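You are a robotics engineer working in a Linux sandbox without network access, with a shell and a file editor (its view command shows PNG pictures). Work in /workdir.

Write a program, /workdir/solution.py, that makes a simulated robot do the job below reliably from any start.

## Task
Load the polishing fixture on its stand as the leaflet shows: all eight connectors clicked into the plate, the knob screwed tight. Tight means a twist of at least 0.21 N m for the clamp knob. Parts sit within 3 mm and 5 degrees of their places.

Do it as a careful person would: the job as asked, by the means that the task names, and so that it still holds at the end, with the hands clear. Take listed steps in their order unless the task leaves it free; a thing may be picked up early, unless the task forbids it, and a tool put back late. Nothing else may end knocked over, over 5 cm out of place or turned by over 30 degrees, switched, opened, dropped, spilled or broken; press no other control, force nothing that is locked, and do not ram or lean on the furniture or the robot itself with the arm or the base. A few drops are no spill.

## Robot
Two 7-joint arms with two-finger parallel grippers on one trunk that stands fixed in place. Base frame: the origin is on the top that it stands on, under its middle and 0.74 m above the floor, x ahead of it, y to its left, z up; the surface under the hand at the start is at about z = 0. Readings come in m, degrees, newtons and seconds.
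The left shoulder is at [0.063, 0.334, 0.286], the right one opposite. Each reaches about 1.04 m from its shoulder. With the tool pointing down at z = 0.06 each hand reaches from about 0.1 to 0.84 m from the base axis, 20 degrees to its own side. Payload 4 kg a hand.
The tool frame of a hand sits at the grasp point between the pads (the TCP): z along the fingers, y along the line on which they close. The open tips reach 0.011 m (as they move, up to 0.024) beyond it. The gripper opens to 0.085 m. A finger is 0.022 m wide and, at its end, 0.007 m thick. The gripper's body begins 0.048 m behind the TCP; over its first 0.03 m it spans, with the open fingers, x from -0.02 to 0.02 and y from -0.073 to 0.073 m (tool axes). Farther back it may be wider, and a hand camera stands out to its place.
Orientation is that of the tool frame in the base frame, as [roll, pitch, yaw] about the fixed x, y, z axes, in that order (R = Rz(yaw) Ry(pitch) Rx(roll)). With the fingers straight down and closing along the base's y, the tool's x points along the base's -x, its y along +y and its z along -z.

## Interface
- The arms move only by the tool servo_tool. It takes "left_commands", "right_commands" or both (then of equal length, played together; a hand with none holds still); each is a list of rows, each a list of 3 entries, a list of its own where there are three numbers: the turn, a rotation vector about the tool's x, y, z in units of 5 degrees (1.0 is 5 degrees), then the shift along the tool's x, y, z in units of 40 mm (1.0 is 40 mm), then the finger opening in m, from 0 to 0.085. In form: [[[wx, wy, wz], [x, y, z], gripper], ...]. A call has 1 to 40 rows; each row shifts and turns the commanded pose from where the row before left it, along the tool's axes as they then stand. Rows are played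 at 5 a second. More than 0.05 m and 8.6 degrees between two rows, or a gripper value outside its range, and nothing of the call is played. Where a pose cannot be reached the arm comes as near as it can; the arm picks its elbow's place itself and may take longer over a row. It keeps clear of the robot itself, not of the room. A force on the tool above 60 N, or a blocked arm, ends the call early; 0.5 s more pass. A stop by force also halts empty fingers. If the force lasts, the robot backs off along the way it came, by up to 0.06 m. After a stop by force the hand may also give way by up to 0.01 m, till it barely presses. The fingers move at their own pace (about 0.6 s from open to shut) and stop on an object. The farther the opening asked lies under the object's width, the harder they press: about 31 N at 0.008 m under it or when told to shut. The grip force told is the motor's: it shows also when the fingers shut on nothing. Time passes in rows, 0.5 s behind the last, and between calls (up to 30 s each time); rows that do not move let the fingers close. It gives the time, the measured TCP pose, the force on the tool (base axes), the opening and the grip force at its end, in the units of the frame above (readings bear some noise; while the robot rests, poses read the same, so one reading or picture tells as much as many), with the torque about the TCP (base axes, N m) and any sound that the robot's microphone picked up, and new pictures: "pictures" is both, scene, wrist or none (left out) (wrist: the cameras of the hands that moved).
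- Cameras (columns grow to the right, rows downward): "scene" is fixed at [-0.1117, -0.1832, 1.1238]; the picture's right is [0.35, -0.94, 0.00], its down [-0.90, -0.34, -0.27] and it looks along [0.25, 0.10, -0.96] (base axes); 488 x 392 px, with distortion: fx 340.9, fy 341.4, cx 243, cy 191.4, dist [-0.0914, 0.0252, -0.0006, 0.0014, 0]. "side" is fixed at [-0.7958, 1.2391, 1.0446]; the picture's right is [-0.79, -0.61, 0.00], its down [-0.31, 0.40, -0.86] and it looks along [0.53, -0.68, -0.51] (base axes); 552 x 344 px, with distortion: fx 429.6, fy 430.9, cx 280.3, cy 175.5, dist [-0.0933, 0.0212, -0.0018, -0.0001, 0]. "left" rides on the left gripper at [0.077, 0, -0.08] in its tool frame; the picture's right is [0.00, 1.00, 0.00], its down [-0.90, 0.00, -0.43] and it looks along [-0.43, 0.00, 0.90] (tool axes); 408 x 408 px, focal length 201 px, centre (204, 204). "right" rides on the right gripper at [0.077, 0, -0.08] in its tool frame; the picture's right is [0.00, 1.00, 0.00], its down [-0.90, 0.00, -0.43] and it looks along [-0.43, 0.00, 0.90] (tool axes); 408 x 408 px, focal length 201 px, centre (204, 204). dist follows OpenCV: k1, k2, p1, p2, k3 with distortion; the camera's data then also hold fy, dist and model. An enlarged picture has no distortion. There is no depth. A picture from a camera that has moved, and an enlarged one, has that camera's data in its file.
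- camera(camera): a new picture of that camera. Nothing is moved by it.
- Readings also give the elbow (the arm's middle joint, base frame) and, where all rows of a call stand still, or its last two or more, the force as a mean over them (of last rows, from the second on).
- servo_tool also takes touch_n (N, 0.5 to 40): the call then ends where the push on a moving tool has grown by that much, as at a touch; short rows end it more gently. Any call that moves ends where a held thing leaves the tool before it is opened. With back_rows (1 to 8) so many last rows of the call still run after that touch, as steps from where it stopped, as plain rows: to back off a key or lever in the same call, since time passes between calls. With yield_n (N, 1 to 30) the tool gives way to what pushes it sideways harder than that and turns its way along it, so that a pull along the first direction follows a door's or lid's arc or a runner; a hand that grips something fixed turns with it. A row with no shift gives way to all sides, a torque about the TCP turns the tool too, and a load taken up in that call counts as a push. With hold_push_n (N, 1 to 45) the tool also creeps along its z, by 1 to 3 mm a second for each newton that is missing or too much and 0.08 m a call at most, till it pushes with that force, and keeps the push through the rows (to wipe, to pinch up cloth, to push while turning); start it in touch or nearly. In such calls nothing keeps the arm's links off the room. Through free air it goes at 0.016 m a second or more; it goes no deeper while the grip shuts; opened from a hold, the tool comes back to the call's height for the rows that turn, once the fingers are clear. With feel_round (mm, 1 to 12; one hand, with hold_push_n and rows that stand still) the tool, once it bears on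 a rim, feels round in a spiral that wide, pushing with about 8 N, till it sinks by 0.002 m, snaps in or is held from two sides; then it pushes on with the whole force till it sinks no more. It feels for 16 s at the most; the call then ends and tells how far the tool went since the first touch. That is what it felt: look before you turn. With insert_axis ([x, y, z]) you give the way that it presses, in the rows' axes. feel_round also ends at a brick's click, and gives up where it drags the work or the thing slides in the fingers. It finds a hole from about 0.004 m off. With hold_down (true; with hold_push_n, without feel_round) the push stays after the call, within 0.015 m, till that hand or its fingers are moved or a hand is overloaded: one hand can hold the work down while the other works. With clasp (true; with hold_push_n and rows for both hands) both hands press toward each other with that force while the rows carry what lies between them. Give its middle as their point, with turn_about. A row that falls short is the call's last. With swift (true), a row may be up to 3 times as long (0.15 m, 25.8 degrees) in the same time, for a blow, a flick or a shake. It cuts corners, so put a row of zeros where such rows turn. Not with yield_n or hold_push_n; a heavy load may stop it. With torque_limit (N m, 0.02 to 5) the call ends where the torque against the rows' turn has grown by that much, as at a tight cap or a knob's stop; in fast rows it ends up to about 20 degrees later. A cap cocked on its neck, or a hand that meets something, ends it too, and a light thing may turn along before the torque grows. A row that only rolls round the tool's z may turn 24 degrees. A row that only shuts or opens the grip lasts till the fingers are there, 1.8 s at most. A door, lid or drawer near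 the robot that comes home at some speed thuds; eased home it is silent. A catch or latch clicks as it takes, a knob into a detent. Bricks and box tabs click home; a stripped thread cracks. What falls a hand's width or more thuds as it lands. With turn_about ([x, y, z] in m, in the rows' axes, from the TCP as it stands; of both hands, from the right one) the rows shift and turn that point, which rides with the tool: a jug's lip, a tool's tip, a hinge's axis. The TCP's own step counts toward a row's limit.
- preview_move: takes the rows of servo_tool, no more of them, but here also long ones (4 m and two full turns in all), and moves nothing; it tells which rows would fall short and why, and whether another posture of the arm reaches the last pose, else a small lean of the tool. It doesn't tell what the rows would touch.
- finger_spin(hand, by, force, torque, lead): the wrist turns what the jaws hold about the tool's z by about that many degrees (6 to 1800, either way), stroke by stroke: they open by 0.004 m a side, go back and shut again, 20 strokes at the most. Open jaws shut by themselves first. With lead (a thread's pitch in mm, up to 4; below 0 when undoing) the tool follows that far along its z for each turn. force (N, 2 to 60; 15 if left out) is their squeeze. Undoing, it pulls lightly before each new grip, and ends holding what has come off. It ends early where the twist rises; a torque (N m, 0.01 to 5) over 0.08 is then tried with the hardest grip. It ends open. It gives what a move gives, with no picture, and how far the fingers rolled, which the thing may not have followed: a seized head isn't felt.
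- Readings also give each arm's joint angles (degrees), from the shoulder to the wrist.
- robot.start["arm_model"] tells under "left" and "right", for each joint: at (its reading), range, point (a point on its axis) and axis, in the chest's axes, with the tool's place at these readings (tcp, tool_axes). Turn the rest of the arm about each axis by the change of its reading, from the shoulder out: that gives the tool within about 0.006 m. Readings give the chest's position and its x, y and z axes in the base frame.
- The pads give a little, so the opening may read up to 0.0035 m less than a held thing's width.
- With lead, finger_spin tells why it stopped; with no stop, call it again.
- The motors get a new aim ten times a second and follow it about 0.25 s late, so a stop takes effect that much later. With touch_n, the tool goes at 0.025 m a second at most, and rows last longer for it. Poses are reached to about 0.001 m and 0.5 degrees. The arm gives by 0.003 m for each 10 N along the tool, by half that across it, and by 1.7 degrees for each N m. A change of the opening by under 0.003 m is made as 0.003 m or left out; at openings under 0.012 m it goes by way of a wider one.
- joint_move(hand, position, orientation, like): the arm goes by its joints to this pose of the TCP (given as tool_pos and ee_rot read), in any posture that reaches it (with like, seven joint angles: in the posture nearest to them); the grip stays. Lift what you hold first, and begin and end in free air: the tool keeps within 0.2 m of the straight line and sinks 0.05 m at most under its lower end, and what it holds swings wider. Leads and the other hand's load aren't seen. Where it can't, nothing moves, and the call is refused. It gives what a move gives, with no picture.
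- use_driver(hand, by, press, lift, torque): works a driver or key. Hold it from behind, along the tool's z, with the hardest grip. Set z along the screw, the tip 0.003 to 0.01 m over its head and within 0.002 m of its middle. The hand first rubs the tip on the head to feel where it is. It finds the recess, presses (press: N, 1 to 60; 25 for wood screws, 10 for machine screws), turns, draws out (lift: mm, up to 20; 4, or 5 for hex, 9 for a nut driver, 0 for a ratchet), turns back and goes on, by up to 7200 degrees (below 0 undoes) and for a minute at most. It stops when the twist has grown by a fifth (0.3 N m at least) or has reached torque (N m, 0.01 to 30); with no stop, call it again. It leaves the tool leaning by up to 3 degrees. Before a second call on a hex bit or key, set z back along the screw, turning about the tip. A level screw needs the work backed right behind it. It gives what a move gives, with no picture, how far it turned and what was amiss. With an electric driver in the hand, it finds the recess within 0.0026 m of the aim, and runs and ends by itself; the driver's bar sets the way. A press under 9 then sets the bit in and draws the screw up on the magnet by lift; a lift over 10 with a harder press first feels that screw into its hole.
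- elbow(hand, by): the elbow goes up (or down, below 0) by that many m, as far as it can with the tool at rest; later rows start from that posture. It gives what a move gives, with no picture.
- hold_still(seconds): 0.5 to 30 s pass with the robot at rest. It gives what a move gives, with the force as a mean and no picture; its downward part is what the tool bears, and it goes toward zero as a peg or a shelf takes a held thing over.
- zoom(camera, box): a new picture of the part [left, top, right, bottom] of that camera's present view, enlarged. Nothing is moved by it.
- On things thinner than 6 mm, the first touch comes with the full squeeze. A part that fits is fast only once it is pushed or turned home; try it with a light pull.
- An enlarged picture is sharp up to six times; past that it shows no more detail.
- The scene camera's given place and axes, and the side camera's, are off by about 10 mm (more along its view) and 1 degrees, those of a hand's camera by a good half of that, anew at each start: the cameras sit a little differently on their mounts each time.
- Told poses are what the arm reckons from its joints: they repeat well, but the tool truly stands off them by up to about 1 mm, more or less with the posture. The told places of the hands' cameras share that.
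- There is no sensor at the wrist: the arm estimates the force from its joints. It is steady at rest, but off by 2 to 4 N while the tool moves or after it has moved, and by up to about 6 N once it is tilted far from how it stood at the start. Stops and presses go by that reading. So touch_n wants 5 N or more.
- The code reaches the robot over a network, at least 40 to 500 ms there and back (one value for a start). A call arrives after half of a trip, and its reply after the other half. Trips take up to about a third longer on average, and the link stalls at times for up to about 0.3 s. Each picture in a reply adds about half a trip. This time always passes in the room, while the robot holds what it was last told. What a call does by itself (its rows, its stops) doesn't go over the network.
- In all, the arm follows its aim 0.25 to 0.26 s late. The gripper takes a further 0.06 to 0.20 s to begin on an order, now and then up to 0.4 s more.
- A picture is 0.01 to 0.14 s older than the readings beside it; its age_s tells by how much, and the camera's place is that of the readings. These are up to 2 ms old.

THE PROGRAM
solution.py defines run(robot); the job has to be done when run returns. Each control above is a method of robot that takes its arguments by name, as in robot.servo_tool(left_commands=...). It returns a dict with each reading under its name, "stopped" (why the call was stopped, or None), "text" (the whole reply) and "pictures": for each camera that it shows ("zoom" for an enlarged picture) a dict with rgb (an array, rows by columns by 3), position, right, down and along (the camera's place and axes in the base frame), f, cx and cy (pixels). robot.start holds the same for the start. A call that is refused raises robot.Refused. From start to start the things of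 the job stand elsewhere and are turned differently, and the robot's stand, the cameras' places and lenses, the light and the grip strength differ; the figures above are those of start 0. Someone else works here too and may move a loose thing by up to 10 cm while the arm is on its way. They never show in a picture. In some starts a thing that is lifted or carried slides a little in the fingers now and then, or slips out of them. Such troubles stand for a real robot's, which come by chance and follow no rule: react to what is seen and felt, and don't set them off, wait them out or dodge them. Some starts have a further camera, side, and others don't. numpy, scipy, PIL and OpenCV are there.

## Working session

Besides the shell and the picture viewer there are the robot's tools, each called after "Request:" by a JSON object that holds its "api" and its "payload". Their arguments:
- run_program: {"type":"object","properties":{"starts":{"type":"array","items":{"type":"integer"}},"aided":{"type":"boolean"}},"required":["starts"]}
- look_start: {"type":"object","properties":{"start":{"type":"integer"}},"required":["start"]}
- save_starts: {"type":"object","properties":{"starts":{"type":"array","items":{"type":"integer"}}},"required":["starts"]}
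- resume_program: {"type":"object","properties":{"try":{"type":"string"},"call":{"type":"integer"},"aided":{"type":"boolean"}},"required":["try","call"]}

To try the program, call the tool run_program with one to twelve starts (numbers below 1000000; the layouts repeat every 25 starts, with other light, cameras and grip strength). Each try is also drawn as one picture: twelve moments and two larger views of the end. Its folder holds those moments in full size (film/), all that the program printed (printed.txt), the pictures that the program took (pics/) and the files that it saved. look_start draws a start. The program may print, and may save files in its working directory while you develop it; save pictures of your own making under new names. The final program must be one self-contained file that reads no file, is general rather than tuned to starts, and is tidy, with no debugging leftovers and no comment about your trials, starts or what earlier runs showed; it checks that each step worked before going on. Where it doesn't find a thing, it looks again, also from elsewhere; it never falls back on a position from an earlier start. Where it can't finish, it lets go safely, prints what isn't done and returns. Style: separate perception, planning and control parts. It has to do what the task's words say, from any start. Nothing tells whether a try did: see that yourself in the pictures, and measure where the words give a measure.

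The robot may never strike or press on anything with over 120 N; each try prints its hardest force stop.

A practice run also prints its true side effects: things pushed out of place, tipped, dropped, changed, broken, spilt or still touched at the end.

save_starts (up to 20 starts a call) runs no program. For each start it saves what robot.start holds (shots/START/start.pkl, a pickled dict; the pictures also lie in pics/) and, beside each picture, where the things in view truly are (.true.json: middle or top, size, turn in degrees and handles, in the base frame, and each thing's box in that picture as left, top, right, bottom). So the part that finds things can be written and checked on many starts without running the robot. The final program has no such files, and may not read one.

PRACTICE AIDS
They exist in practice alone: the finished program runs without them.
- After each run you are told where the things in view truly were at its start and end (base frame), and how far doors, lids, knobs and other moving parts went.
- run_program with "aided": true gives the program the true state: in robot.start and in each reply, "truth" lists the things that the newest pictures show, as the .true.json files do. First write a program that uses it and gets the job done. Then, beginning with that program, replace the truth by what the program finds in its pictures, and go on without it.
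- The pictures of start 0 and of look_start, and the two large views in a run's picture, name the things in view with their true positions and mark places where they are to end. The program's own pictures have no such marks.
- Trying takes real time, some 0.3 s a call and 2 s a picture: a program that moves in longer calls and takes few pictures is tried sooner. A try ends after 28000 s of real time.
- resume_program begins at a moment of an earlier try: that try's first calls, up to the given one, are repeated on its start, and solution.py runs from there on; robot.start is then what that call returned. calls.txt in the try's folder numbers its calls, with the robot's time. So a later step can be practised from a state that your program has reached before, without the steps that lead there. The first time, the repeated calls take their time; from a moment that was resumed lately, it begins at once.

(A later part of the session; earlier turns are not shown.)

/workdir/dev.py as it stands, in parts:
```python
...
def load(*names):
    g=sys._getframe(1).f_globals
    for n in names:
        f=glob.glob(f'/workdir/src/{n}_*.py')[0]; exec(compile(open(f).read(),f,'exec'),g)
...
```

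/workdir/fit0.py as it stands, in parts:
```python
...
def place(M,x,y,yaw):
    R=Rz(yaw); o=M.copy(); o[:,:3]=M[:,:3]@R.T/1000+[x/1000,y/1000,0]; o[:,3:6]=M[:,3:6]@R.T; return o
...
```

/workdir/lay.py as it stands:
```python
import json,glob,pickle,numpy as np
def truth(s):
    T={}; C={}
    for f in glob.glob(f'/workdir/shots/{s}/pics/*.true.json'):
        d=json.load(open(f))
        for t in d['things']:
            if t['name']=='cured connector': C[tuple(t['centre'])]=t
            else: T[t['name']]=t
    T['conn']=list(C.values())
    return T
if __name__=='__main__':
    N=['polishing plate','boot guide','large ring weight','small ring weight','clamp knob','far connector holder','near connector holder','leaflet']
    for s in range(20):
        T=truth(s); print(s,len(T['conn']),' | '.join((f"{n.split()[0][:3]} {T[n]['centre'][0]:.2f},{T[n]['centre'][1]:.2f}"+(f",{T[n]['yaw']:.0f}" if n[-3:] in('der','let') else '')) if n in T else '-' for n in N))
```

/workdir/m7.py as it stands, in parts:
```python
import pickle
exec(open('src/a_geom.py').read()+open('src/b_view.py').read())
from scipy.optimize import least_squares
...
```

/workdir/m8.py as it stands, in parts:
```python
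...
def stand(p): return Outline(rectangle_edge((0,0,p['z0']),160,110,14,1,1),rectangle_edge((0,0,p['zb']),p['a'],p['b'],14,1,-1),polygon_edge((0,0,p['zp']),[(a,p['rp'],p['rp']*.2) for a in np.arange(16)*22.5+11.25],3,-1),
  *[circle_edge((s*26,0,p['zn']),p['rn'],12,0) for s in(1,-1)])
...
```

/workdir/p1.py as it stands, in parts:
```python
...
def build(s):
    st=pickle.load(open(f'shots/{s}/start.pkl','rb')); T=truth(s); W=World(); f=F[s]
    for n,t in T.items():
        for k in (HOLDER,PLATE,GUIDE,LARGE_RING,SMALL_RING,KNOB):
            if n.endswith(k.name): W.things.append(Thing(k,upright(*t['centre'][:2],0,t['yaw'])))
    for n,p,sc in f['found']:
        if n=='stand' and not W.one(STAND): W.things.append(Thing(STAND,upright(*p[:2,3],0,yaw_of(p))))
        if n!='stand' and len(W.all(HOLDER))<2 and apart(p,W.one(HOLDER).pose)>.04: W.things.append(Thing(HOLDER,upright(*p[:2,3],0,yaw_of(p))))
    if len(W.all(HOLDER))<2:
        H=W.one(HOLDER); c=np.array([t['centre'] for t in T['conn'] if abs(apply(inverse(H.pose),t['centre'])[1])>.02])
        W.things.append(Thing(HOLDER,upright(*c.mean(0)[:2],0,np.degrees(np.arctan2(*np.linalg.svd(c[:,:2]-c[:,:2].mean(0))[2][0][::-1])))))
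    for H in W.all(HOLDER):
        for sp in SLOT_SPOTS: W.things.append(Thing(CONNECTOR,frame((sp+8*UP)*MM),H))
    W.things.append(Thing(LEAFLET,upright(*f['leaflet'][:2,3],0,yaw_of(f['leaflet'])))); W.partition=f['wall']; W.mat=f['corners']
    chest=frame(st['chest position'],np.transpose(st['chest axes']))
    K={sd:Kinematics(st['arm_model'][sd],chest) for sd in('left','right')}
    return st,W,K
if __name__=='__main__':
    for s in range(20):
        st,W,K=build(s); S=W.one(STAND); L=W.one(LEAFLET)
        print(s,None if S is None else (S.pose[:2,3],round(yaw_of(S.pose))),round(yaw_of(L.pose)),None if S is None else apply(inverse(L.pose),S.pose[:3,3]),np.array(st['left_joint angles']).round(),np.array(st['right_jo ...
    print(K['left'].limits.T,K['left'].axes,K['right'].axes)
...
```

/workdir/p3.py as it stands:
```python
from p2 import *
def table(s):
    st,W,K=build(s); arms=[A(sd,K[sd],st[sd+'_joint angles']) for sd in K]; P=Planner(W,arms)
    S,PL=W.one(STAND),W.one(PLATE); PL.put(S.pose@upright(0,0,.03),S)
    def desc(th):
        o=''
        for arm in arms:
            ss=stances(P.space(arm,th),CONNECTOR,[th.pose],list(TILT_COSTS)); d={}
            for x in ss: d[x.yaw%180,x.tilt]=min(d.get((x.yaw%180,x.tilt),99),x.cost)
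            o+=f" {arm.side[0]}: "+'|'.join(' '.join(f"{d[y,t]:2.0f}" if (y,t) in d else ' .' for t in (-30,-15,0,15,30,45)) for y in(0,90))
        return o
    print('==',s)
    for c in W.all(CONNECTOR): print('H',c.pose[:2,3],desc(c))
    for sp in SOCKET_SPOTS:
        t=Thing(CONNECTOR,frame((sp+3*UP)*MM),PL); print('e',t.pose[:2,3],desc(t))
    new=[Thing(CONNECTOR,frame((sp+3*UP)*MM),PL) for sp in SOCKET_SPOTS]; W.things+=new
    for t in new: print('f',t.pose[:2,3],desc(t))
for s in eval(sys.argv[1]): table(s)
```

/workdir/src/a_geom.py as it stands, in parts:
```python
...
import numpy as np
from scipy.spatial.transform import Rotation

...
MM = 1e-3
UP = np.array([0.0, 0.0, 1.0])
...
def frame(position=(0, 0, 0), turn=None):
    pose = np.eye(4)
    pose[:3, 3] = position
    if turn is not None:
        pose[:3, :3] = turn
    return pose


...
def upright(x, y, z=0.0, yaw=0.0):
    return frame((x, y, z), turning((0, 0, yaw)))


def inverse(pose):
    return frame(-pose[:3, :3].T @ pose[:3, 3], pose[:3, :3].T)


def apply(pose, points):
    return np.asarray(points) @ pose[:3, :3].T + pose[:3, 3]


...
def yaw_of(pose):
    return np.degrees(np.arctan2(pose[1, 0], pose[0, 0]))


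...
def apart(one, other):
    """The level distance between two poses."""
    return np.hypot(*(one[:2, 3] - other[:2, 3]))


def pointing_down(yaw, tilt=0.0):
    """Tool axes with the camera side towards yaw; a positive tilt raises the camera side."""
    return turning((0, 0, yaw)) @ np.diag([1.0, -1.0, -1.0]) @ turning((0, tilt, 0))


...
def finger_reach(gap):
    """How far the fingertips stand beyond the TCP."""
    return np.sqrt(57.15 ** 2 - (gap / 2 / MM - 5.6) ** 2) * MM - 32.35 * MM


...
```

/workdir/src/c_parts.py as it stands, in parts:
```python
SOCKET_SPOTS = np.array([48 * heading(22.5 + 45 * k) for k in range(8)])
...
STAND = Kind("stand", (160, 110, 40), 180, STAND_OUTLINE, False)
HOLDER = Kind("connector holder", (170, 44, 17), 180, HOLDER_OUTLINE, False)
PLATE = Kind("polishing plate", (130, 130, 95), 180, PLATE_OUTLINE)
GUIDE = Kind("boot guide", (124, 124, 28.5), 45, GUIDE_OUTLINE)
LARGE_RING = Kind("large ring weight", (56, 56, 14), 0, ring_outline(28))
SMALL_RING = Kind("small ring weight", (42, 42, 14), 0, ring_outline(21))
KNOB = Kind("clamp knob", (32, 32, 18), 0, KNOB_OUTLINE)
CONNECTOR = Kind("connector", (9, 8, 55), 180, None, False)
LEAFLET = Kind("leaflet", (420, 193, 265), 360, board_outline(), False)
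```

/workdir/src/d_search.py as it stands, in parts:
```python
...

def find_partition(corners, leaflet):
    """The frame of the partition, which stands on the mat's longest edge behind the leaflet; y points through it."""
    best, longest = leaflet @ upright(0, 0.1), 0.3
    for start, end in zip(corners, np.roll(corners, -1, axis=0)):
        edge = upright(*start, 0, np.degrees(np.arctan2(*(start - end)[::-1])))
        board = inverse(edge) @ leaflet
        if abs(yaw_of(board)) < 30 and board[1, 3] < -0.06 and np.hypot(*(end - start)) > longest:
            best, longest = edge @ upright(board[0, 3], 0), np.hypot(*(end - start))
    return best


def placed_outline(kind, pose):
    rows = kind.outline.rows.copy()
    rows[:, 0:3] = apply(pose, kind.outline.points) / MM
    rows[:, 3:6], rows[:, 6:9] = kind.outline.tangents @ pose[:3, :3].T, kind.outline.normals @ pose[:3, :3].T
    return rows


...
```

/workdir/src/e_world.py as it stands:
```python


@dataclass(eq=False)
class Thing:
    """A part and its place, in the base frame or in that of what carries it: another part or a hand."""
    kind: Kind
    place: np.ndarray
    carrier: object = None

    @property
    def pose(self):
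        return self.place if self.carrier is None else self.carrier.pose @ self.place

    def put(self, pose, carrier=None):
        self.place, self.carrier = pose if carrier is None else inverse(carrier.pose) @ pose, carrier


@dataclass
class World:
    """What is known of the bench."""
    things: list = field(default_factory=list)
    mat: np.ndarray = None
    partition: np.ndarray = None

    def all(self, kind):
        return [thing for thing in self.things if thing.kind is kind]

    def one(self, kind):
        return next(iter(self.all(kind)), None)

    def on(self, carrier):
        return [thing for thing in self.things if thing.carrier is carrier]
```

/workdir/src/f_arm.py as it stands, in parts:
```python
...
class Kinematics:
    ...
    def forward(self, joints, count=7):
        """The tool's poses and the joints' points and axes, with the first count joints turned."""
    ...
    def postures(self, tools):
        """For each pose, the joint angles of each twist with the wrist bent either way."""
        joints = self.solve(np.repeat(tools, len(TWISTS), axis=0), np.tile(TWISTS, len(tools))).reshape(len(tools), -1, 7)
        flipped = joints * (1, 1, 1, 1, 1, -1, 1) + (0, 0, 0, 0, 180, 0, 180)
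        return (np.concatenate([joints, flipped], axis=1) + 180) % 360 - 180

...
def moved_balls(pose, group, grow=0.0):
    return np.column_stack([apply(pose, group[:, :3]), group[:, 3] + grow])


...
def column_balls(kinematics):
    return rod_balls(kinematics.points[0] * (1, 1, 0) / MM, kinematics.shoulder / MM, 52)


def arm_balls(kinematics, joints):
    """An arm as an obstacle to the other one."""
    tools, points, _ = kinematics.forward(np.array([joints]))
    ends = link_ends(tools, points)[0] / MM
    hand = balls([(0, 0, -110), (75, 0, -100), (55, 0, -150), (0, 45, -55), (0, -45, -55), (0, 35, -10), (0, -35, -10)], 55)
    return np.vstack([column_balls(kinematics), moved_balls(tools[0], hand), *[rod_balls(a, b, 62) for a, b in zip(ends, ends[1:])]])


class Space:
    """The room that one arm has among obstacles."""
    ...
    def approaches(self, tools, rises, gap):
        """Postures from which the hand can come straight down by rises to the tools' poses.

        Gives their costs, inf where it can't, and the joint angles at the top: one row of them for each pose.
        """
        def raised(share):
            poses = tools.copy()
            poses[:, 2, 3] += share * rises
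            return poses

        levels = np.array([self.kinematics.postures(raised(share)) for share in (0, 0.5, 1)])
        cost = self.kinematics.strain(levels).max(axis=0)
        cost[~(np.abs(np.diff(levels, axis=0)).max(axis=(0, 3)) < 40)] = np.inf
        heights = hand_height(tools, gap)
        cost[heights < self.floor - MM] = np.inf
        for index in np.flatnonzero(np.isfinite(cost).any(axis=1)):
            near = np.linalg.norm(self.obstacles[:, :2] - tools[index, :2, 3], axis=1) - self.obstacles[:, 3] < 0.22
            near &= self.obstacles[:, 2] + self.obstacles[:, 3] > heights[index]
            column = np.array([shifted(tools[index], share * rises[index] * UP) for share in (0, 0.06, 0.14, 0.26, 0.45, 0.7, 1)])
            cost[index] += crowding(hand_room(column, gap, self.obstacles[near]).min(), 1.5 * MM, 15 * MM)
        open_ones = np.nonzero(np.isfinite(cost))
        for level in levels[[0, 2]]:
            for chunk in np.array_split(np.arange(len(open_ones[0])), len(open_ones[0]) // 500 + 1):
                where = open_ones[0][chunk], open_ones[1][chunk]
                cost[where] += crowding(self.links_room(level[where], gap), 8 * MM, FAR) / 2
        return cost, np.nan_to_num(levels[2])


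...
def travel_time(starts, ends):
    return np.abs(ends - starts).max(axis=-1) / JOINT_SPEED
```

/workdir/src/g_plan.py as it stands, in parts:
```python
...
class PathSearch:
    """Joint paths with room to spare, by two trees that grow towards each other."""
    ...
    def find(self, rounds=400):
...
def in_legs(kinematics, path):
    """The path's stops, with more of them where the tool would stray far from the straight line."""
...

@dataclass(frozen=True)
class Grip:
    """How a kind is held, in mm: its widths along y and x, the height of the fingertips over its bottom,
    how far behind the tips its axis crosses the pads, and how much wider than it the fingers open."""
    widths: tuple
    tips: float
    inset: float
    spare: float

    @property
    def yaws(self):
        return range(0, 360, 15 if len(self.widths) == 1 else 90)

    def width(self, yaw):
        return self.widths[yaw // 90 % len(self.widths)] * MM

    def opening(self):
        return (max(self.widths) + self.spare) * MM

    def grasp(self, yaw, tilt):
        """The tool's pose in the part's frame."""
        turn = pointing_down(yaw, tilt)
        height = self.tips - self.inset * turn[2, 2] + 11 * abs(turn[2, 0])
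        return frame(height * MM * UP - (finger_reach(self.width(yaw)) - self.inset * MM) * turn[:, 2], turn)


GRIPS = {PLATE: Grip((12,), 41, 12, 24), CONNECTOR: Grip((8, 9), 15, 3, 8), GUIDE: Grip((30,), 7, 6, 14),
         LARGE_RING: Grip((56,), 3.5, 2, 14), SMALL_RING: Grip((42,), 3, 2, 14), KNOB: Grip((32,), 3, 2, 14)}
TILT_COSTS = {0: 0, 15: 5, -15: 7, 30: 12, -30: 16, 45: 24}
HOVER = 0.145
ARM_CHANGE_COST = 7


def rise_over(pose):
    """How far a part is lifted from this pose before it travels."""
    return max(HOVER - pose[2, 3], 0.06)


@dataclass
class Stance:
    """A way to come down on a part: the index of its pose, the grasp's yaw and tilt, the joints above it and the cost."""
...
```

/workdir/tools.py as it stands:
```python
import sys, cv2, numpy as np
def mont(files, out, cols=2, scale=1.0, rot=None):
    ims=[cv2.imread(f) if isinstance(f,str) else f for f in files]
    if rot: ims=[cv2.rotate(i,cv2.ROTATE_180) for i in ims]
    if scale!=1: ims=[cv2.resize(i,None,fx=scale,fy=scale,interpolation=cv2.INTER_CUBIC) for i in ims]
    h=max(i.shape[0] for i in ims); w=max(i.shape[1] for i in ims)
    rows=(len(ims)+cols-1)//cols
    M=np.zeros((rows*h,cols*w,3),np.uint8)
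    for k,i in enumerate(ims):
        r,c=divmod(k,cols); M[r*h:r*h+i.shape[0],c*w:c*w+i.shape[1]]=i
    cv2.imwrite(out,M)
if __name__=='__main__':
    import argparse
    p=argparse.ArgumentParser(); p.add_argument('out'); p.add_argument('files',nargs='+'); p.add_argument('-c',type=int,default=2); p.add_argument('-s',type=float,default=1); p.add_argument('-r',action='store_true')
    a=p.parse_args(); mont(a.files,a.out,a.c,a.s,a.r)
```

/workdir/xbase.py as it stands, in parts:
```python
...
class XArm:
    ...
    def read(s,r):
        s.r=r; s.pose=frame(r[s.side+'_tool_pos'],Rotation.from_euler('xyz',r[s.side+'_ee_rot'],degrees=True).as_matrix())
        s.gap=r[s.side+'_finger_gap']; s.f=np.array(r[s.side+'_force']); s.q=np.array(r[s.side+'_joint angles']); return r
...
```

View /workdir/v/a.png

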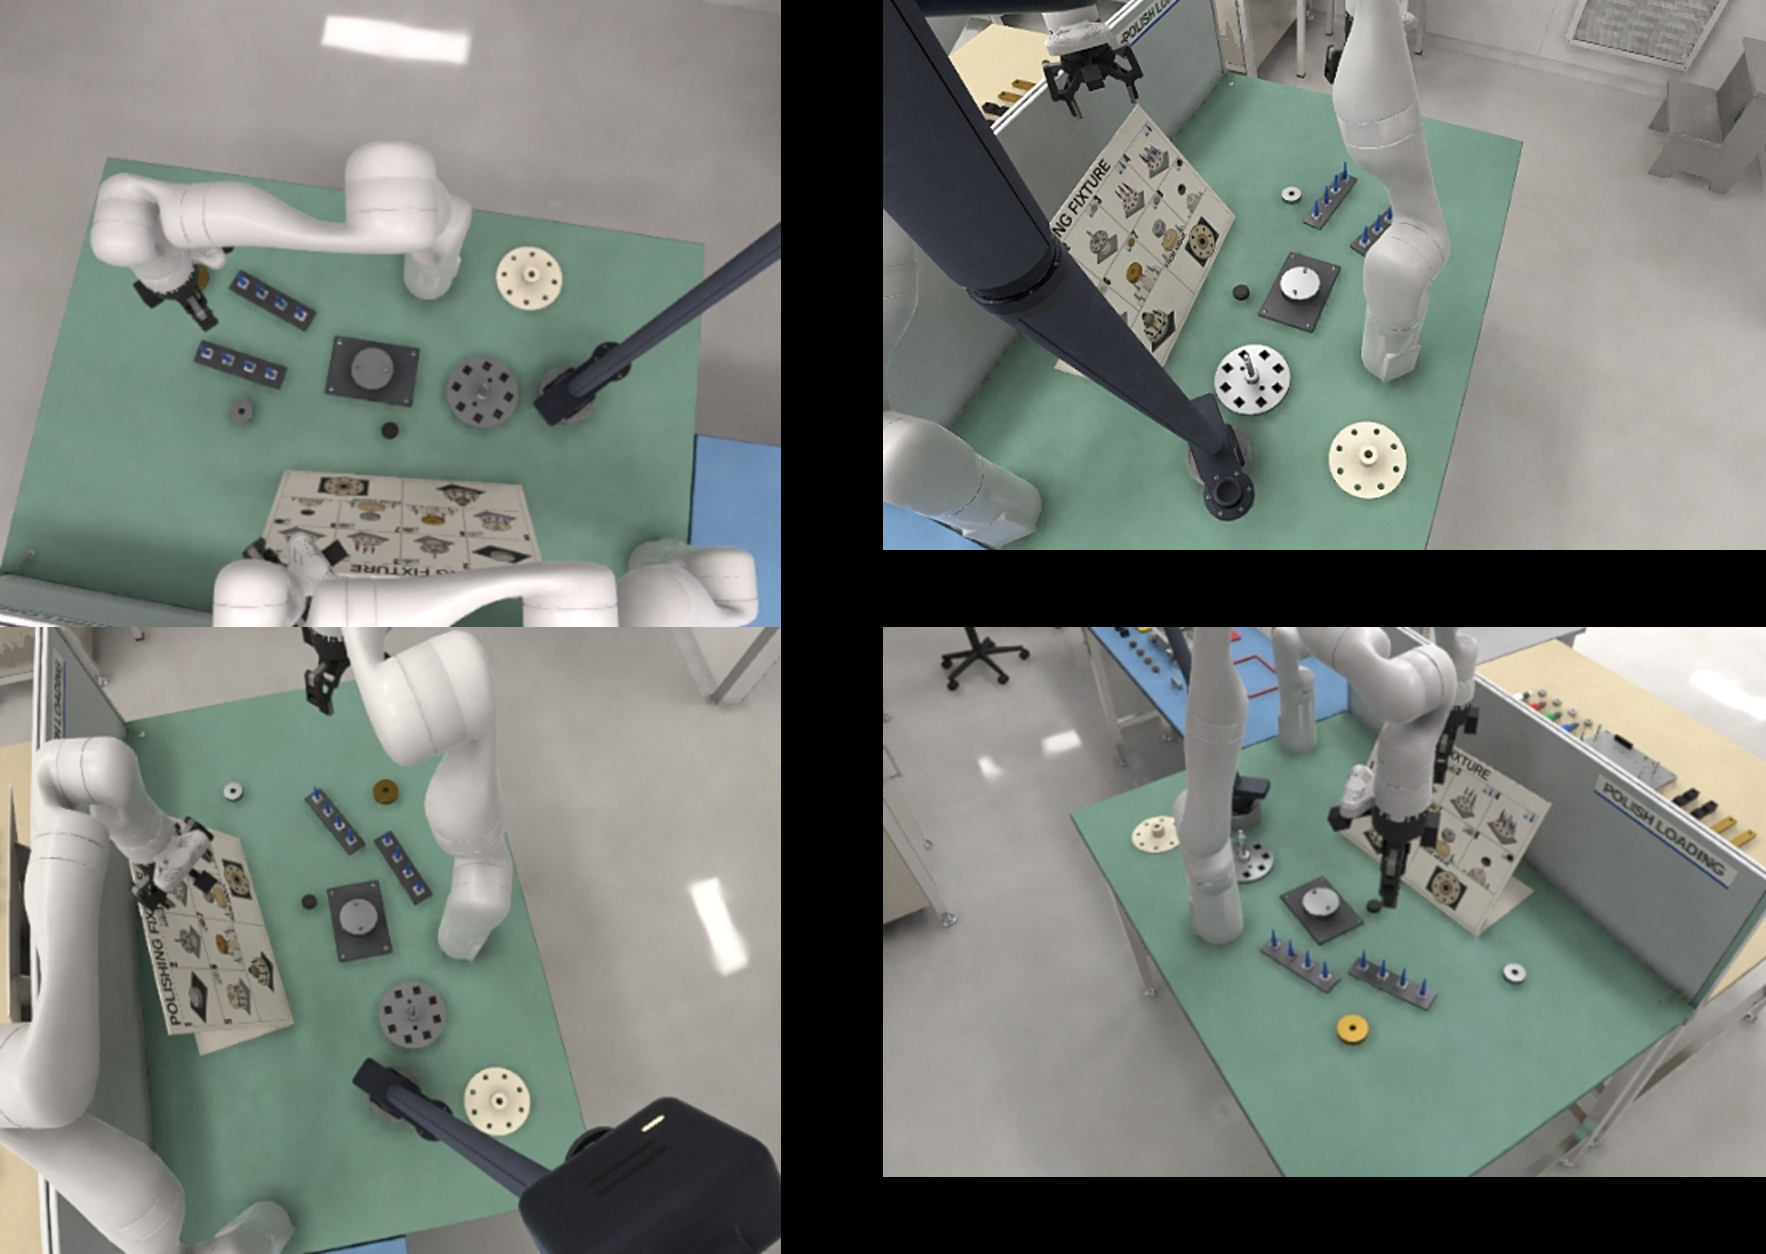

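```bash
cd /workdir && python3 - <<'EOF'
p='src/d_search.py'; s=open(p).read()
a=s.index("def find_partition"); b=s.index("def placed_outline")
s=s[:a]+'''def bench_frame(stand, leaflet):
    """The stand's frame, which is square with the bench, turned so that y points to the leaflet's side."""
    return stand @ upright(0, 0, 0, 0 if stand[:3, 1] @ leaflet[:3, 1] > 0 else 180)


def find_partition(corners, bench, leaflet):
    """The frame of the partition, which stands behind both the mat and the leaflet; y points through it."""
    feet = apply(leaflet, [(-0.21, 0.1, 0), (0.21, 0.1, 0)])[:, :2]
    return bench @ upright(0, np.max((np.vstack([corners, feet]) - bench[:2, 3]) @ bench[:2, 1]))


'''+s[b:]
open(p,'w').write(s)
p='src/f_arm.py'; s=open(p).read()
s=s.replace("1.5 * MM, 15 * MM)","1.5 * MM, 8 * MM)")
open(p,'w').write(s)
p='src/g_plan.py'; s=open(p).read()
s=s.replace('''    """How a kind is held, in mm: its widths along y and x, the height of the fingertips over its bottom,
    how far behind the tips its axis crosses the pads, and how much wider than it the fingers open."""''','''    """How a kind is held, in mm: its widths along y and x, the height of the fingertips over its bottom,
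    and how much wider than it the fingers open."""''')
s=s.replace("    inset: float\n","")
s=s.replace('''        """The tool's pose in the part's frame."""
        turn = pointing_down(yaw, tilt)
        height = self.tips - self.inset * turn[2, 2] + 11 * abs(turn[2, 0])
        return frame(height * MM * UP - (finger_reach(self.width(yaw)) - self.inset * MM) * turn[:, 2], turn)''','''        """The tool's pose in the part's frame; tilted fingers take the part near their lower corner."""
        turn = pointing_down(yaw, tilt)
        on_tips = -6 * MM * np.sign(tilt), 0, finger_reach(self.width(yaw))
        return frame((self.tips + 2.5 * abs(turn[2, 0])) * MM * UP - turn @ on_tips, turn)''')
a=s.index("GRIPS = "); b=s.index("HOVER =")
s=s[:a]+'''GRIPS = {PLATE: Grip((12,), 41, 24), CONNECTOR: Grip((8, 9), 16, 8), GUIDE: Grip((30,), 8, 14),
         LARGE_RING: Grip((56,), 4, 14), SMALL_RING: Grip((42,), 3.5, 14), KNOB: Grip((32,), 3.5, 14)}
TILT_COSTS = {0: 0, 15: 6, -15: 8, 30: 14, -30: 18, 45: 28}
'''+s[b:]
open(p,'w').write(s)
p='p1.py'; s=open(p).read()
s=s.replace("W.partition=f['wall']; W.mat=f['corners']","W.mat=f['corners']; W.partition=find_partition(W.mat,bench_frame(W.one(STAND).pose,W.one(LEAFLET).pose),W.one(LEAFLET).pose)")
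open(p,'w').write(s)
EOF
python3 -c "
from p1 import *
print(pointing_down(0,15)[:,0])
for s in range(20):
    st,W,K=build(s); print(s,round(apart(W.partition,W.one(STAND).pose),3),end='; ')
"; python3 p3.py "[14,2,7]" | grep -v '^e'
```

```text
[0.97 0.   0.26]
0 0.453; 1 0.461; 2 0.469; 3 0.465; 4 0.46; 5 0.467; 6 0.46; 7 0.46; 8 0.465; 9 0.467; 10 0.467; 11 0.466; 12 0.466; 13 0.456; 14 0.467; 15 0.463; 16 0.461; 17 0.461; 18 0.463; 19 0.465; == 14
H [ 0.4  -0.35]  l:  1  3  .  2  1  1| .  .  .  .  .  . r:  1  0  1  0  0  1| 0  1  4  1  0  0
H [ 0.43 -0.38]  l:  1  .  .  .  0  3| .  .  .  .  .  . r:  0  0  0  0  0  3| 0  1  3  1  0  0
H [ 0.45 -0.41]  l:  2  .  .  .  2  3| .  .  .  .  .  . r:  0  0  0  0  0  3| 0  1  3  1  0  0
H [ 0.48 -0.45]  l:  .  .  .  .  .  3| .  .  .  .  .  . r:  0  0  0  0  0  1| 0  1  3  1  0  0
H [ 0.3  -0.41]  l:  .  5  .  5  1  7| .  .  .  .  .  . r:  .  0  3  1  0  3| .  1  6  1  1  1
H [ 0.32 -0.44]  l:  1  .  .  .  0  3| .  .  .  .  .  . r:  0  0  1  0  0  3| .  1  4  1  0  0
H [ 0.33 -0.48]  l:  4  .  .  .  4  3| .  .  .  .  .  . r:  0  0  1  0  1  3| 6  1  4  1  0  0
H [ 0.35 -0.52]  l:  .  .  .  .  .  4| .  .  .  .  .  . r:  0  0  1  0  0  0| 0  1  4  1  0  0
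f [ 0.21 -0.23]  l:  0  1  3  1  0  0| .  .  .  .  .  . r:  .  .  .  .  .  1| .  .  .  .  .  .
f [ 0.21 -0.26]  l:  .  .  .  .  .  .| .  .  3  .  .  . r:  .  .  .  .  .  .| .  .  .  .  .  .
f [ 0.23 -0.29]  l:  .  .  .  .  .  .| .  .  4  7  .  . r:  .  .  .  .  .  .| .  .  .  .  .  .
f [ 0.27 -0.29]  l:  .  .  4  .  .  .| .  .  .  .  .  . r:  0  1  .  1  0  0| .  .  .  .  .  .
f [ 0.3  -0.26]  l:  .  .  4  .  .  .| .  .  .  .  .  . r:  0  1  6  1  0  0| .  .  .  .  .  .
f [ 0.3  -0.23]  l:  .  .  .  .  .  .| 0  1  3  1  0  . r:  .  .  .  .  .  .| 0  1  5  2  1  .
f [ 0.27 -0.2 ]  l:  .  .  .  .  .  .| 0  1  3  1  0  . r:  .  .  .  .  .  .| 0  1  6  2  1  .
f [ 0.23 -0.2 ]  l:  1  1  3  1  1  0| .  .  .  .  .  . r:  4  .  .  .  4  0| .  .  .  .  .  .
== 2
H [ 0.36 -0.38]  l:  1  .  .  .  1  .| 0  .  .  .  0  0 r:  .  0  1  1  1  3| 0  1  4  1  0  0
H [ 0.4  -0.39]  l:  4  .  .  .  4  5| 3  .  .  .  3  0 r:  0  0  1  1  1  3| 0  1  4  1  0  0
H [ 0.44 -0.41]  l:  .  .  .  .  .  3| .  .  .  .  .  2 r:  0  0  0  1  1  9| 0  1  3  1  0  0
H [ 0.48 -0.42]  l:  .  .  .  .  .  6| .  .  .  .  .  . r:  0  0  0  1  1  .| 0  1  3  1  0  0
H [ 0.18 -0.36]  l:  .  .  .  .  .  .| .  .  .  1  0  . r:  .  .  .  .  2  4| .  .  .  .  .  .
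H [ 0.22 -0.38]  l:  .  .  .  .  .  .| .  2  .  2  0  . r:  0  4  .  4  2  3| .  .  .  .  6  1
H [ 0.26 -0.4 ]  l:  .  .  .  .  .  .| 0  6  .  6  0  0 r:  0  0  .  2  2  3| 0  .  .  .  0  0
H [ 0.3  -0.42]  l:  .  .  .  .  .  .| 1  .  .  .  1  0 r:  0  0  3  2  1  3| 0  1  6  1  0  0
f [ 0.21 -0.22]  l:  0  1  3  1  0  0| .  .  .  .  .  . r:  .  .  .  .  .  1| .  .  .  .  .  .
f [ 0.21 -0.26]  l:  .  .  .  .  .  .| .  .  3  .  .  . r:  .  .  .  .  .  .| .  .  .  .  .  .
f [ 0.23 -0.29]  l:  .  .  .  .  .  .| .  .  4  7  .  . r:  .  .  .  .  .  .| .  .  .  .  .  .
f [ 0.27 -0.29]  l:  .  .  4  .  .  .| .  .  .  .  .  . r:  0  1  .  1  0  0| .  .  .  .  .  .
f [ 0.29 -0.26]  l:  .  .  4  .  .  .| .  .  .  .  .  . r:  0  1  6  1  0  0| .  .  .  .  .  .
f [ 0.3  -0.23]  l:  .  .  .  .  .  .| 0  1  3  1  0  . r:  .  .  .  .  .  .| 0  1  5  2  1  .
f [ 0.27 -0.2 ]  l:  .  .  .  .  .  .| 0  1  3  1  0  . r:  .  .  .  .  .  .| 0  1  6  2  1  .
f [ 0.23 -0.2 ]  l:  1  1  3  1  1  0| .  .  .  .  .  . r:  4  .  .  .  4  0| .  .  .  .  .  .
== 7
H [ 0.28 -0.38]  l:  1  2  .  1  1  4| .  .  .  .  .  . r:  .  1  .  1  0  2| .  .  .  2  1  .
H [ 0.29 -0.42]  l:  1  .  .  .  1  3| .  .  .  .  .  . r:  0  0  4  1  0  3| .  .  7  1  2  .
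H [ 0.31 -0.46]  l:  1  .  .  .  1  3| .  .  .  .  .  . r:  0  0  1  0  0  3| .  .  4  1  .  .
H [ 0.32 -0.5 ]  l:  .  .  .  .  6  4| .  .  .  .  .  . r:  0  0  1  0  0  0| .  3  4  1  .  .
H [ 0.15 -0.32]  l:  .  .  .  .  .  .| 1  9  .  .  .  1 r:  .  .  .  .  .  .| 5  .  .  .  .  .
H [ 0.16 -0.36]  l:  .  .  .  .  .  .| 5 10  .  .  .  . r:  .  .  .  .  .  4| 4  .  .  .  .  6
H [ 0.17 -0.4 ]  l:  .  .  .  .  .  .| .  .  .  .  .  . r:  2  .  .  .  2  3| .  .  .  .  5  1
H [ 0.17 -0.44]  l:  .  .  .  .  .  .| .  .  .  .  .  . r:  0  .  .  .  1  1| .  .  .  .  1  1
f [ 0.24 -0.16]  l:  1  1  3  1  1  0| .  .  .  .  .  . r:  0  1  6  1  0  0| .  .  .  .  .  .
f [ 0.21 -0.18]  l:  .  .  .  .  .  .| 3  1  3  1  3  0 r:  .  .  .  .  .  .| .  .  .  .  .  .
f [ 0.21 -0.22]  l:  .  .  .  .  .  .| .  .  3  6  .  . r:  .  .  .  .  .  .| .  .  .  .  .  .
f [ 0.24 -0.24]  l:  .  3  3  4  .  .| .  .  .  .  .  . r:  .  .  .  .  .  .| .  .  .  .  .  .
f [ 0.27 -0.24]  l:  .  4  3  5  .  .| .  .  .  .  .  . r:  .  . 11  .  .  4| .  .  .  .  .  .
f [ 0.3  -0.22]  l:  .  .  .  .  .  .| .  .  3  1  2  . r:  .  .  .  .  .  .| .  .  5  2  1  .
f [ 0.3  -0.18]  l:  .  .  .  .  .  .| .  .  3  1  0  . r:  .  .  .  .  .  .| .  .  5  1  1  .
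f [ 0.27 -0.16]  l:  1  1  3  1  1  0| .  .  .  .  .  . r:  0  1  5  1  0  0| .  .  .  .  .  .
```

```bash
cd /workdir && python3 - <<'EOF'
p='src/g_plan.py'; s=open(p).read()
a=s.index("@dataclass\nclass Stance")
s=s[:a]+'''@dataclass
class Stance:
    """A way to come down on a part or a seat: the grasp's yaw and tilt, the joint angles above it and the cost."""
    target: Thing
    yaw: int
    tilt: int
    joints: np.ndarray
    cost: float


@dataclass
class Transfer:
    arm: object
    pick: Stance
    place: Stance
    cost: float


def stances(space, targets, tilts, shunned):
    grip = GRIPS[targets[0].kind]
    keys = list(itertools.product(targets, grip.yaws, tilts))
    tools = np.array([target.pose @ grip.grasp(yaw, tilt) for target, yaw, tilt in keys])
    costs, joints = space.approaches(tools, np.array([rise_over(key[0].pose) for key in keys]), grip.opening())
    for posture in shunned:
        costs[np.abs(joints - posture).max(axis=2) < 20] = np.inf
    return [Stance(*keys[row], joints[row, column], costs[row, column])
            for row in range(len(keys)) for column in np.argsort(costs[row])[:5] if np.isfinite(costs[row, column])]


def pair_up(arm, picks, places, extra):
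    """The cheapest transfer for each pair of part and seat that one grasp can join."""
    def table(group):
        return [np.array(column) for column in zip(*[(id(s.target), s.yaw, s.tilt, s.joints, s.cost) for s in group])]

    if not picks or not places:
        return []
    (parts, yaws, tilts, above, costs), (seats, seat_yaws, seat_tilts, above_seat, seat_costs) = table(picks), table(places)
    costs = costs + travel_time(arm.joints, above) + [TILT_COSTS[tilt] + extra for tilt in tilts]
    period = picks[0].target.kind.period or 1
    rows, columns = np.nonzero((tilts[:, None] == seat_tilts) & ((yaws[:, None] - seat_yaws) % period == 0))
    totals = costs[rows] + seat_costs[columns] + travel_time(above[rows], above_seat[columns])
    order = np.argsort(totals)
    firsts = np.unique(np.column_stack([parts[rows], seats[columns]])[order], axis=0, return_index=True)[1]
    return [Transfer(arm, picks[rows[k]], places[columns[k]], totals[k]) for k in order[firsts]]


def cheapest(transfers, part=None, seat=None):
    fitting = [one for one in transfers if part in (None, one.pick.target) and seat in (None, one.place.target)]
    return min(fitting, key=lambda transfer: transfer.cost, default=None)


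RESTS = [np.array([swing, -10, 0, 95, 0, 70, 0.0]) for swing in (-55, -85)]
REGRASP_COST = 60


class Planner:
    """Chooses hands, grasps and paths. Of an arm it reads the kinematics, joints, gap and shunned postures."""

    def __init__(self, world, arms):
        self.world, self.arms = world, arms

    def other(self, arm):
        return next(other for other in self.arms if other is not arm)

    def obstacles(self, without=(), seats=()):
        things = [thing for thing in [*self.world.things, *seats] if thing not in without and thing.carrier not in self.arms]
        return np.vstack([MAST, moved_balls(self.world.partition, PARTITION), *[moved_balls(t.pose, BODIES[t.kind]) for t in things]])

    def space(self, arm, without=(), seats=(), other_joints=RESTS[0], floor=0.0):
        other = arm_balls(self.other(arm).kinematics, other_joints)
        return Space(arm.kinematics, np.vstack([self.obstacles(without, seats), other]), floor)

    def picks(self, arm, parts, tilts):
        return [stance for part in parts for stance in stances(self.space(arm, [part]), [part], tilts, arm.shunned)]

    def places(self, arm, seats, tilts, part):
        """Each seat is taken to be the last of them that is filled."""
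        return [stance for seat in seats for stance in stances(self.space(arm, [seat, part], seats), [seat], tilts, arm.shunned)]

    def free_spots(self, kind, near, count=8):
        """Seats on the bare mat, near a pose and well away from everything."""
        obstacles = np.vstack([self.obstacles(), *[column_balls(arm.kinematics) for arm in self.arms]])
        obstacles = obstacles[obstacles[:, 2] < 0.3]
        steps = np.arange(-0.36, 0.37, 0.02)
        spots = near[:2, 3] + np.array(list(itertools.product(steps, steps)))
        room = np.array([min(np.min(np.linalg.norm(obstacles[:, :2] - spot, axis=1) - obstacles[:, 3]),
                             cv2.pointPolygonTest(self.world.mat.astype(np.float32), tuple(spot), True) - 0.04) for spot in spots])
        merit = np.where(room > kind.radius + 0.03, np.minimum(room - kind.radius, 0.06) - 0.15 * np.hypot(*(spots - near[:2, 3]).T), -np.inf)
        seats = []
        for _ in range(count):
            if np.isfinite(merit.max()):
                spot = spots[merit.argmax()]
                seats += [Thing(kind, upright(*spot, 0, yaw_of(near) + yaw)) for yaw in ([0] if kind.is_round else range(0, 180, 45))]
                merit[np.hypot(*(spots - spot).T) < 0.07] = -np.inf
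        return seats

    def by_way_of_table(self, part, seat, tilts, busy):
        """The first half of a transfer that changes its grasp or its hand at a free spot."""
        spots, there, onward = self.free_spots(part.kind, seat.pose), [], []
        for arm in self.arms if spots else ():
            at_spots = stances(self.space(arm, [part]), spots, list(TILT_COSTS), arm.shunned)
            there += pair_up(arm, self.picks(arm, [part], list(TILT_COSTS)), at_spots, ARM_CHANGE_COST * (arm is not busy))
            onward += pair_up(arm, at_spots, self.places(arm, [seat], tilts, part), 0)
        halves = [(cheapest(there, seat=spot), cheapest(onward, part=spot)) for spot in spots]
        return cheapest([replace(one, cost=one.cost + other.cost) for one, other in halves if one and other])

    def next_transfer(self, parts, seats, tilts, busy):
        """Match the parts to the seats, and give the cheapest transfer that brings one of them on."""
        direct = [transfer for arm in self.arms for transfer in pair_up(
            arm, self.picks(arm, parts, tilts), self.places(arm, seats, tilts, parts[0]), ARM_CHANGE_COST * (arm is not busy))]
        best = [[cheapest(direct, part, seat) for seat in seats] for part in parts]
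        costs = np.array([[one.cost if one else REGRASP_COST for one in row] for row in best])
        for row, column in sorted(zip(*linear_sum_assignment(costs)), key=lambda pair: costs[pair]):
            transfer = best[row][column] or self.by_way_of_table(parts[row], seats[column], tilts, busy)
            if transfer:
                return transfer
        return cheapest(direct)

    def path(self, arm, goal, load=None, floor=0.0, start=None, without=()):
        """Stops on the way to the goal's joint angles, or None."""
        space = self.space(arm, without, (), self.other(arm).joints, floor)
        path = PathSearch(space, arm.gap, load, arm.joints if start is None else start, goal).find()
        return path and in_legs(arm.kinematics, path)
'''
open(p,'w').write(s)
p='src/a_geom.py'; s=open(p).read()
s=s.replace("from scipy.spatial","from scipy.optimize import linear_sum_assignment\nfrom scipy.spatial")
open(p,'w').write(s)
EOF
cat > p2.py <<'EOF'
from p1 import *
class A:
    def __init__(s,side,k,q): s.side,s.kinematics,s.joints,s.gap,s.shunned=side,k,np.array(q),.085,[]
    @property
    def pose(s): return s.kinematics.forward(s.joints[None])[0][0]
def sim(s,verbose=True):
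    st,W,K=build(s); arms=[A(sd,K[sd],st[sd+'_joint angles']) for sd in K]; P=Planner(W,arms); busy=None; line=''; T=0; t00=time.time()
    S,PL=W.one(STAND),W.one(PLATE); out=[]; n=[0,0,0]
    def go(arm,q,load=None):
        nonlocal T
        t0=time.time(); p=P.path(arm,q,load)
        if p is None:
            pickle.dump((P.space(arm,(),(),P.other(arm).joints).obstacles,arm.side,arm.gap,load and (load[0].name,load[1]),arm.joints,q),open(f'v/nopath{s}.pkl','wb')); arm.joints=q; return 'NOPATH'
        d=sum(travel_time(a,b)+.7 for a,b in zip([arm.joints]+p,p)); T+=d; arm.joints=q
        return f"{len(p)}:{d:.0f}"+(f"({time.time()-t0:.0f}s)" if time.time()-t0>1 else '')
    def move(things,seats,tilts=TILT_COSTS):
        nonlocal busy
        while seats:
            t0=time.time(); t=P.next_transfer(things,seats,list(tilts),busy); dt=time.time()-t0
            if not t: out.append(f"{things[0].kind.name[:5]} NONE"); th=things.pop(); g=seats.pop(); th.put(g.pose,g.carrier); continue
            arm=t.arm; th=t.pick.target; r=''; seat=t.place.target
            if arm is not busy:
                o=P.other(arm); r='park '+go(o,RESTS[0].copy())+' '; busy=arm; n[1]+=1
            arm.gap=GRIPS[th.kind].opening(); r+=go(arm,t.pick.joints); g=GRIPS[th.kind].grasp(t.pick.yaw,t.pick.tilt); th.place,th.carrier=inverse(g),arm
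            r+=' '+go(arm,t.place.joints,(th.kind,th.place)); th.put(seat.pose,seat.carrier); n[2]+=t.pick.tilt!=0
            if seat in seats: seats.remove(seat); things.remove(th)
            else: r+=f' STAGE {seat.pose[:2,3]}'; n[0]+=1
            out.append(f"{th.kind.name[:5]} {arm.side[0]} y{t.pick.yaw} t{t.pick.tilt} c{t.pick.cost:.0f}+{t.place.cost:.0f}={t.cost:.0f} [{dt:.1f}s] {r}")
    move([PL],[Thing(PLATE,upright(0,0,.03),S)])
    B=inverse(bench_frame(S.pose,W.one(LEAFLET).pose)); far=lambda t:-(B@t.pose)[1,3]
    socks=sorted([Thing(CONNECTOR,frame((sp+3*UP)*MM),PL) for sp in SOCKET_SPOTS],key=far)
    for H,gs in zip(sorted(W.all(HOLDER),key=far),(socks[:4],socks[4:])): move(W.on(H),gs)
    for k,z in((GUIDE,28),(LARGE_RING,56.5),(SMALL_RING,70.5),(KNOB,92)): move([W.one(k)],[Thing(k,upright(0,0,z*MM),PL)],(0,) if k is KNOB else TILT_COSTS)
    print('==',s,'travel',round(T),'cpu',round(time.time()-t00),'stage/switch/tilted',n,*['\n  '+o for o in out if verbose or 'NO' in o or 'STAGE' in o or 's)' in o])
if __name__=='__main__':
    for s in eval(sys.argv[1]): sim(s,len(sys.argv)>2)
EOF
(python3 p2.py "range(0,10)" > v/o1.txt 2>&1 & python3 p2.py "range(10,20)" > v/o2.txt 2>&1; wait); cat v/o1.txt v/o2.txt
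```

```text
== 0 travel 117 cpu 16 stage/switch/tilted [0, 4, 6]
== 1 travel 113 cpu 17 stage/switch/tilted [0, 3, 4]
== 2 travel 167 cpu 20 stage/switch/tilted [1, 6, 7] 
  conne l y270 t15 c1+7=36 [0.3s] park 1:3 3:9 3:13(4s) 
  conne r y270 t15 c1+1=26 [4.2s] 1:4 1:3 STAGE [ 0.13 -0.06]
== 3 travel 102 cpu 14 stage/switch/tilted [0, 3, 5]
== 4 travel 120 cpu 17 stage/switch/tilted [0, 3, 5]
== 5 travel 193 cpu 25 stage/switch/tilted [2, 8, 7] 
  conne r y180 t30 c1+1=30 [0.4s] 3:10 3:12(2s) 
  conne r y90 t-30 c0+1=38 [5.8s] park 2:9 1:3 1:3 STAGE [ 0.13 -0.16] 
  conne r y90 t-30 c0+0=36 [3.8s] park 2:7 1:2 1:4 STAGE [ 0.13 -0.08]
== 6 travel 111 cpu 15 stage/switch/tilted [0, 4, 4]
== 7 travel 184 cpu 36 stage/switch/tilted [3, 6, 6] 
  conne l y90 t-15 c9+1=39 [0.4s] park 1:5 2:8 4:10(1s) 
  conne l y90 t-15 c10+0=40 [5.2s] 4:11 2:5 STAGE [ 0.12 -0.14] 
  conne r y90 t-30 c2+0=39 [5.8s] park 2:7 1:3 2:4 STAGE [ 0.24 -0.04] 
  clamp r y15 t-15 c2+0=19 [9.9s] 2:5 1:2 STAGE [0.29 0.02]
== 8 travel 119 cpu 7 stage/switch/tilted [0, 2, 4]
== 9 travel 132 cpu 13 stage/switch/tilted [1, 4, 3] 
  clamp l y105 t-15 c5+1=30 [5.1s] park 2:7 1:5 2:4 STAGE [0.25 0.16]
== 10 travel 137 cpu 17 stage/switch/tilted [0, 5, 4] 
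  conne l y270 t-15 c3+1=26 [0.3s] 3:9 4:11(1s)
== 11 travel 102 cpu 16 stage/switch/tilted [0, 2, 4]
== 12 travel 102 cpu 12 stage/switch/tilted [0, 2, 3]
== 13 travel 103 cpu 12 stage/switch/tilted [0, 3, 1]
== 14 travel 161 cpu 23 stage/switch/tilted [2, 8, 3] 
  conne r y0 t0 c1+2=20 [4.3s] 1:3 1:4 STAGE [ 0.21 -0.08] 
  conne r y0 t0 c1+1=18 [4.9s] park 2:8 1:2 1:3 STAGE [ 0.37 -0.19]
== 15 travel 126 cpu 17 stage/switch/tilted [0, 4, 6]
== 16 travel 163 cpu 22 stage/switch/tilted [2, 8, 7] 
  conne r y90 t-30 c0+1=39 [5.1s] park 3:10 1:3 1:3 STAGE [ 0.33 -0.04] 
  conne r y0 t-15 c2+1=29 [5.1s] park 2:8 1:2 1:4 STAGE [ 0.33 -0.04]
== 17 travel 105 cpu 14 stage/switch/tilted [0, 2, 4]
== 18 travel 118 cpu 13 stage/switch/tilted [0, 3, 4]
== 19 travel 113 cpu 15 stage/switch/tilted [0, 3, 5]
```

```bash
cd /workdir
cat show.py; python3 -c "
import pickle
L=pickle.load(open('runs/009_start0/log.pkl','rb'))
for i,e in enumerate(L): print(i,e['tag'],e.get('gap'),e['pic']['rgb'].shape if 'pic' in e else '',round(e['pic']['f']) if 'pic' in e else '', e['pose'][:3,3].round(3) if 'pose' in e else '')
"
```

```text
import sys,pickle,cv2
from tools import mont
L=[e for e in pickle.load(open(sys.argv[1]+'/log.pkl','rb')) if 'pic' in e]
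sel=eval(sys.argv[2]) if len(sys.argv)>2 else range(len(L)); ims=[]
for i in sel:
    m=L[i]['pic']['rgb'][...,::-1].copy(); cv2.putText(m,f"{i} {L[i]['tag']}",(3,14),0,.5,(0,0,255),1); ims.append(m)
mont(ims,'v/a.png',int(sys.argv[3]) if len(sys.argv)>3 else 4,float(sys.argv[4]) if len(sys.argv)>4 else 1)
0 mount None   
1 mount None   
2 stand 0.0851 (408, 408, 3) 459 [ 0.256 -0.     0.14 ]
3 plate 0.0403 (408, 408, 3) 595 [0.221 0.239 0.15 ]
4 plate 0.0403 (408, 408, 3) 405 [0.221 0.239 0.067]
5 plate 0.012 (408, 408, 3) 405 [0.221 0.239 0.067]
6 held 0.012 (408, 408, 3) 405 [0.221 0.239 0.138]
7 held 0.012 (408, 408, 3) 325 [0.254 0.    0.135]
8 held 0.012 (408, 408, 3) 323 [0.255 0.    0.097]
9 placed 0.0304 (408, 408, 3) 570 [ 0.255 -0.     0.168]
10 holder 0.0163 (408, 408, 3) 386 [ 0.342 -0.12   0.1  ]
11 c0 0.0163 (408, 408, 3) 990 [ 0.341 -0.12   0.048]
12 c1 0.0088 (408, 408, 3) 990 [ 0.341 -0.12   0.048]
13 c2 0.0088 (408, 408, 3) 1027 [ 0.342 -0.12   0.069]
14 c3 0.0088 (408, 408, 3) 913 [0.3   0.018 0.115]
15 placed 0.0088 (408, 408, 3) 395 [0.3   0.018 0.115]
16 c4 0.0088 (408, 408, 3) 1095 [0.299 0.019 0.087]
```

```bash
cd /workdir && python3 show.py runs/009_start0 "[8,9,10,11,12,13,14,5,6]" 3 1.3
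```

```text
(no output)
```

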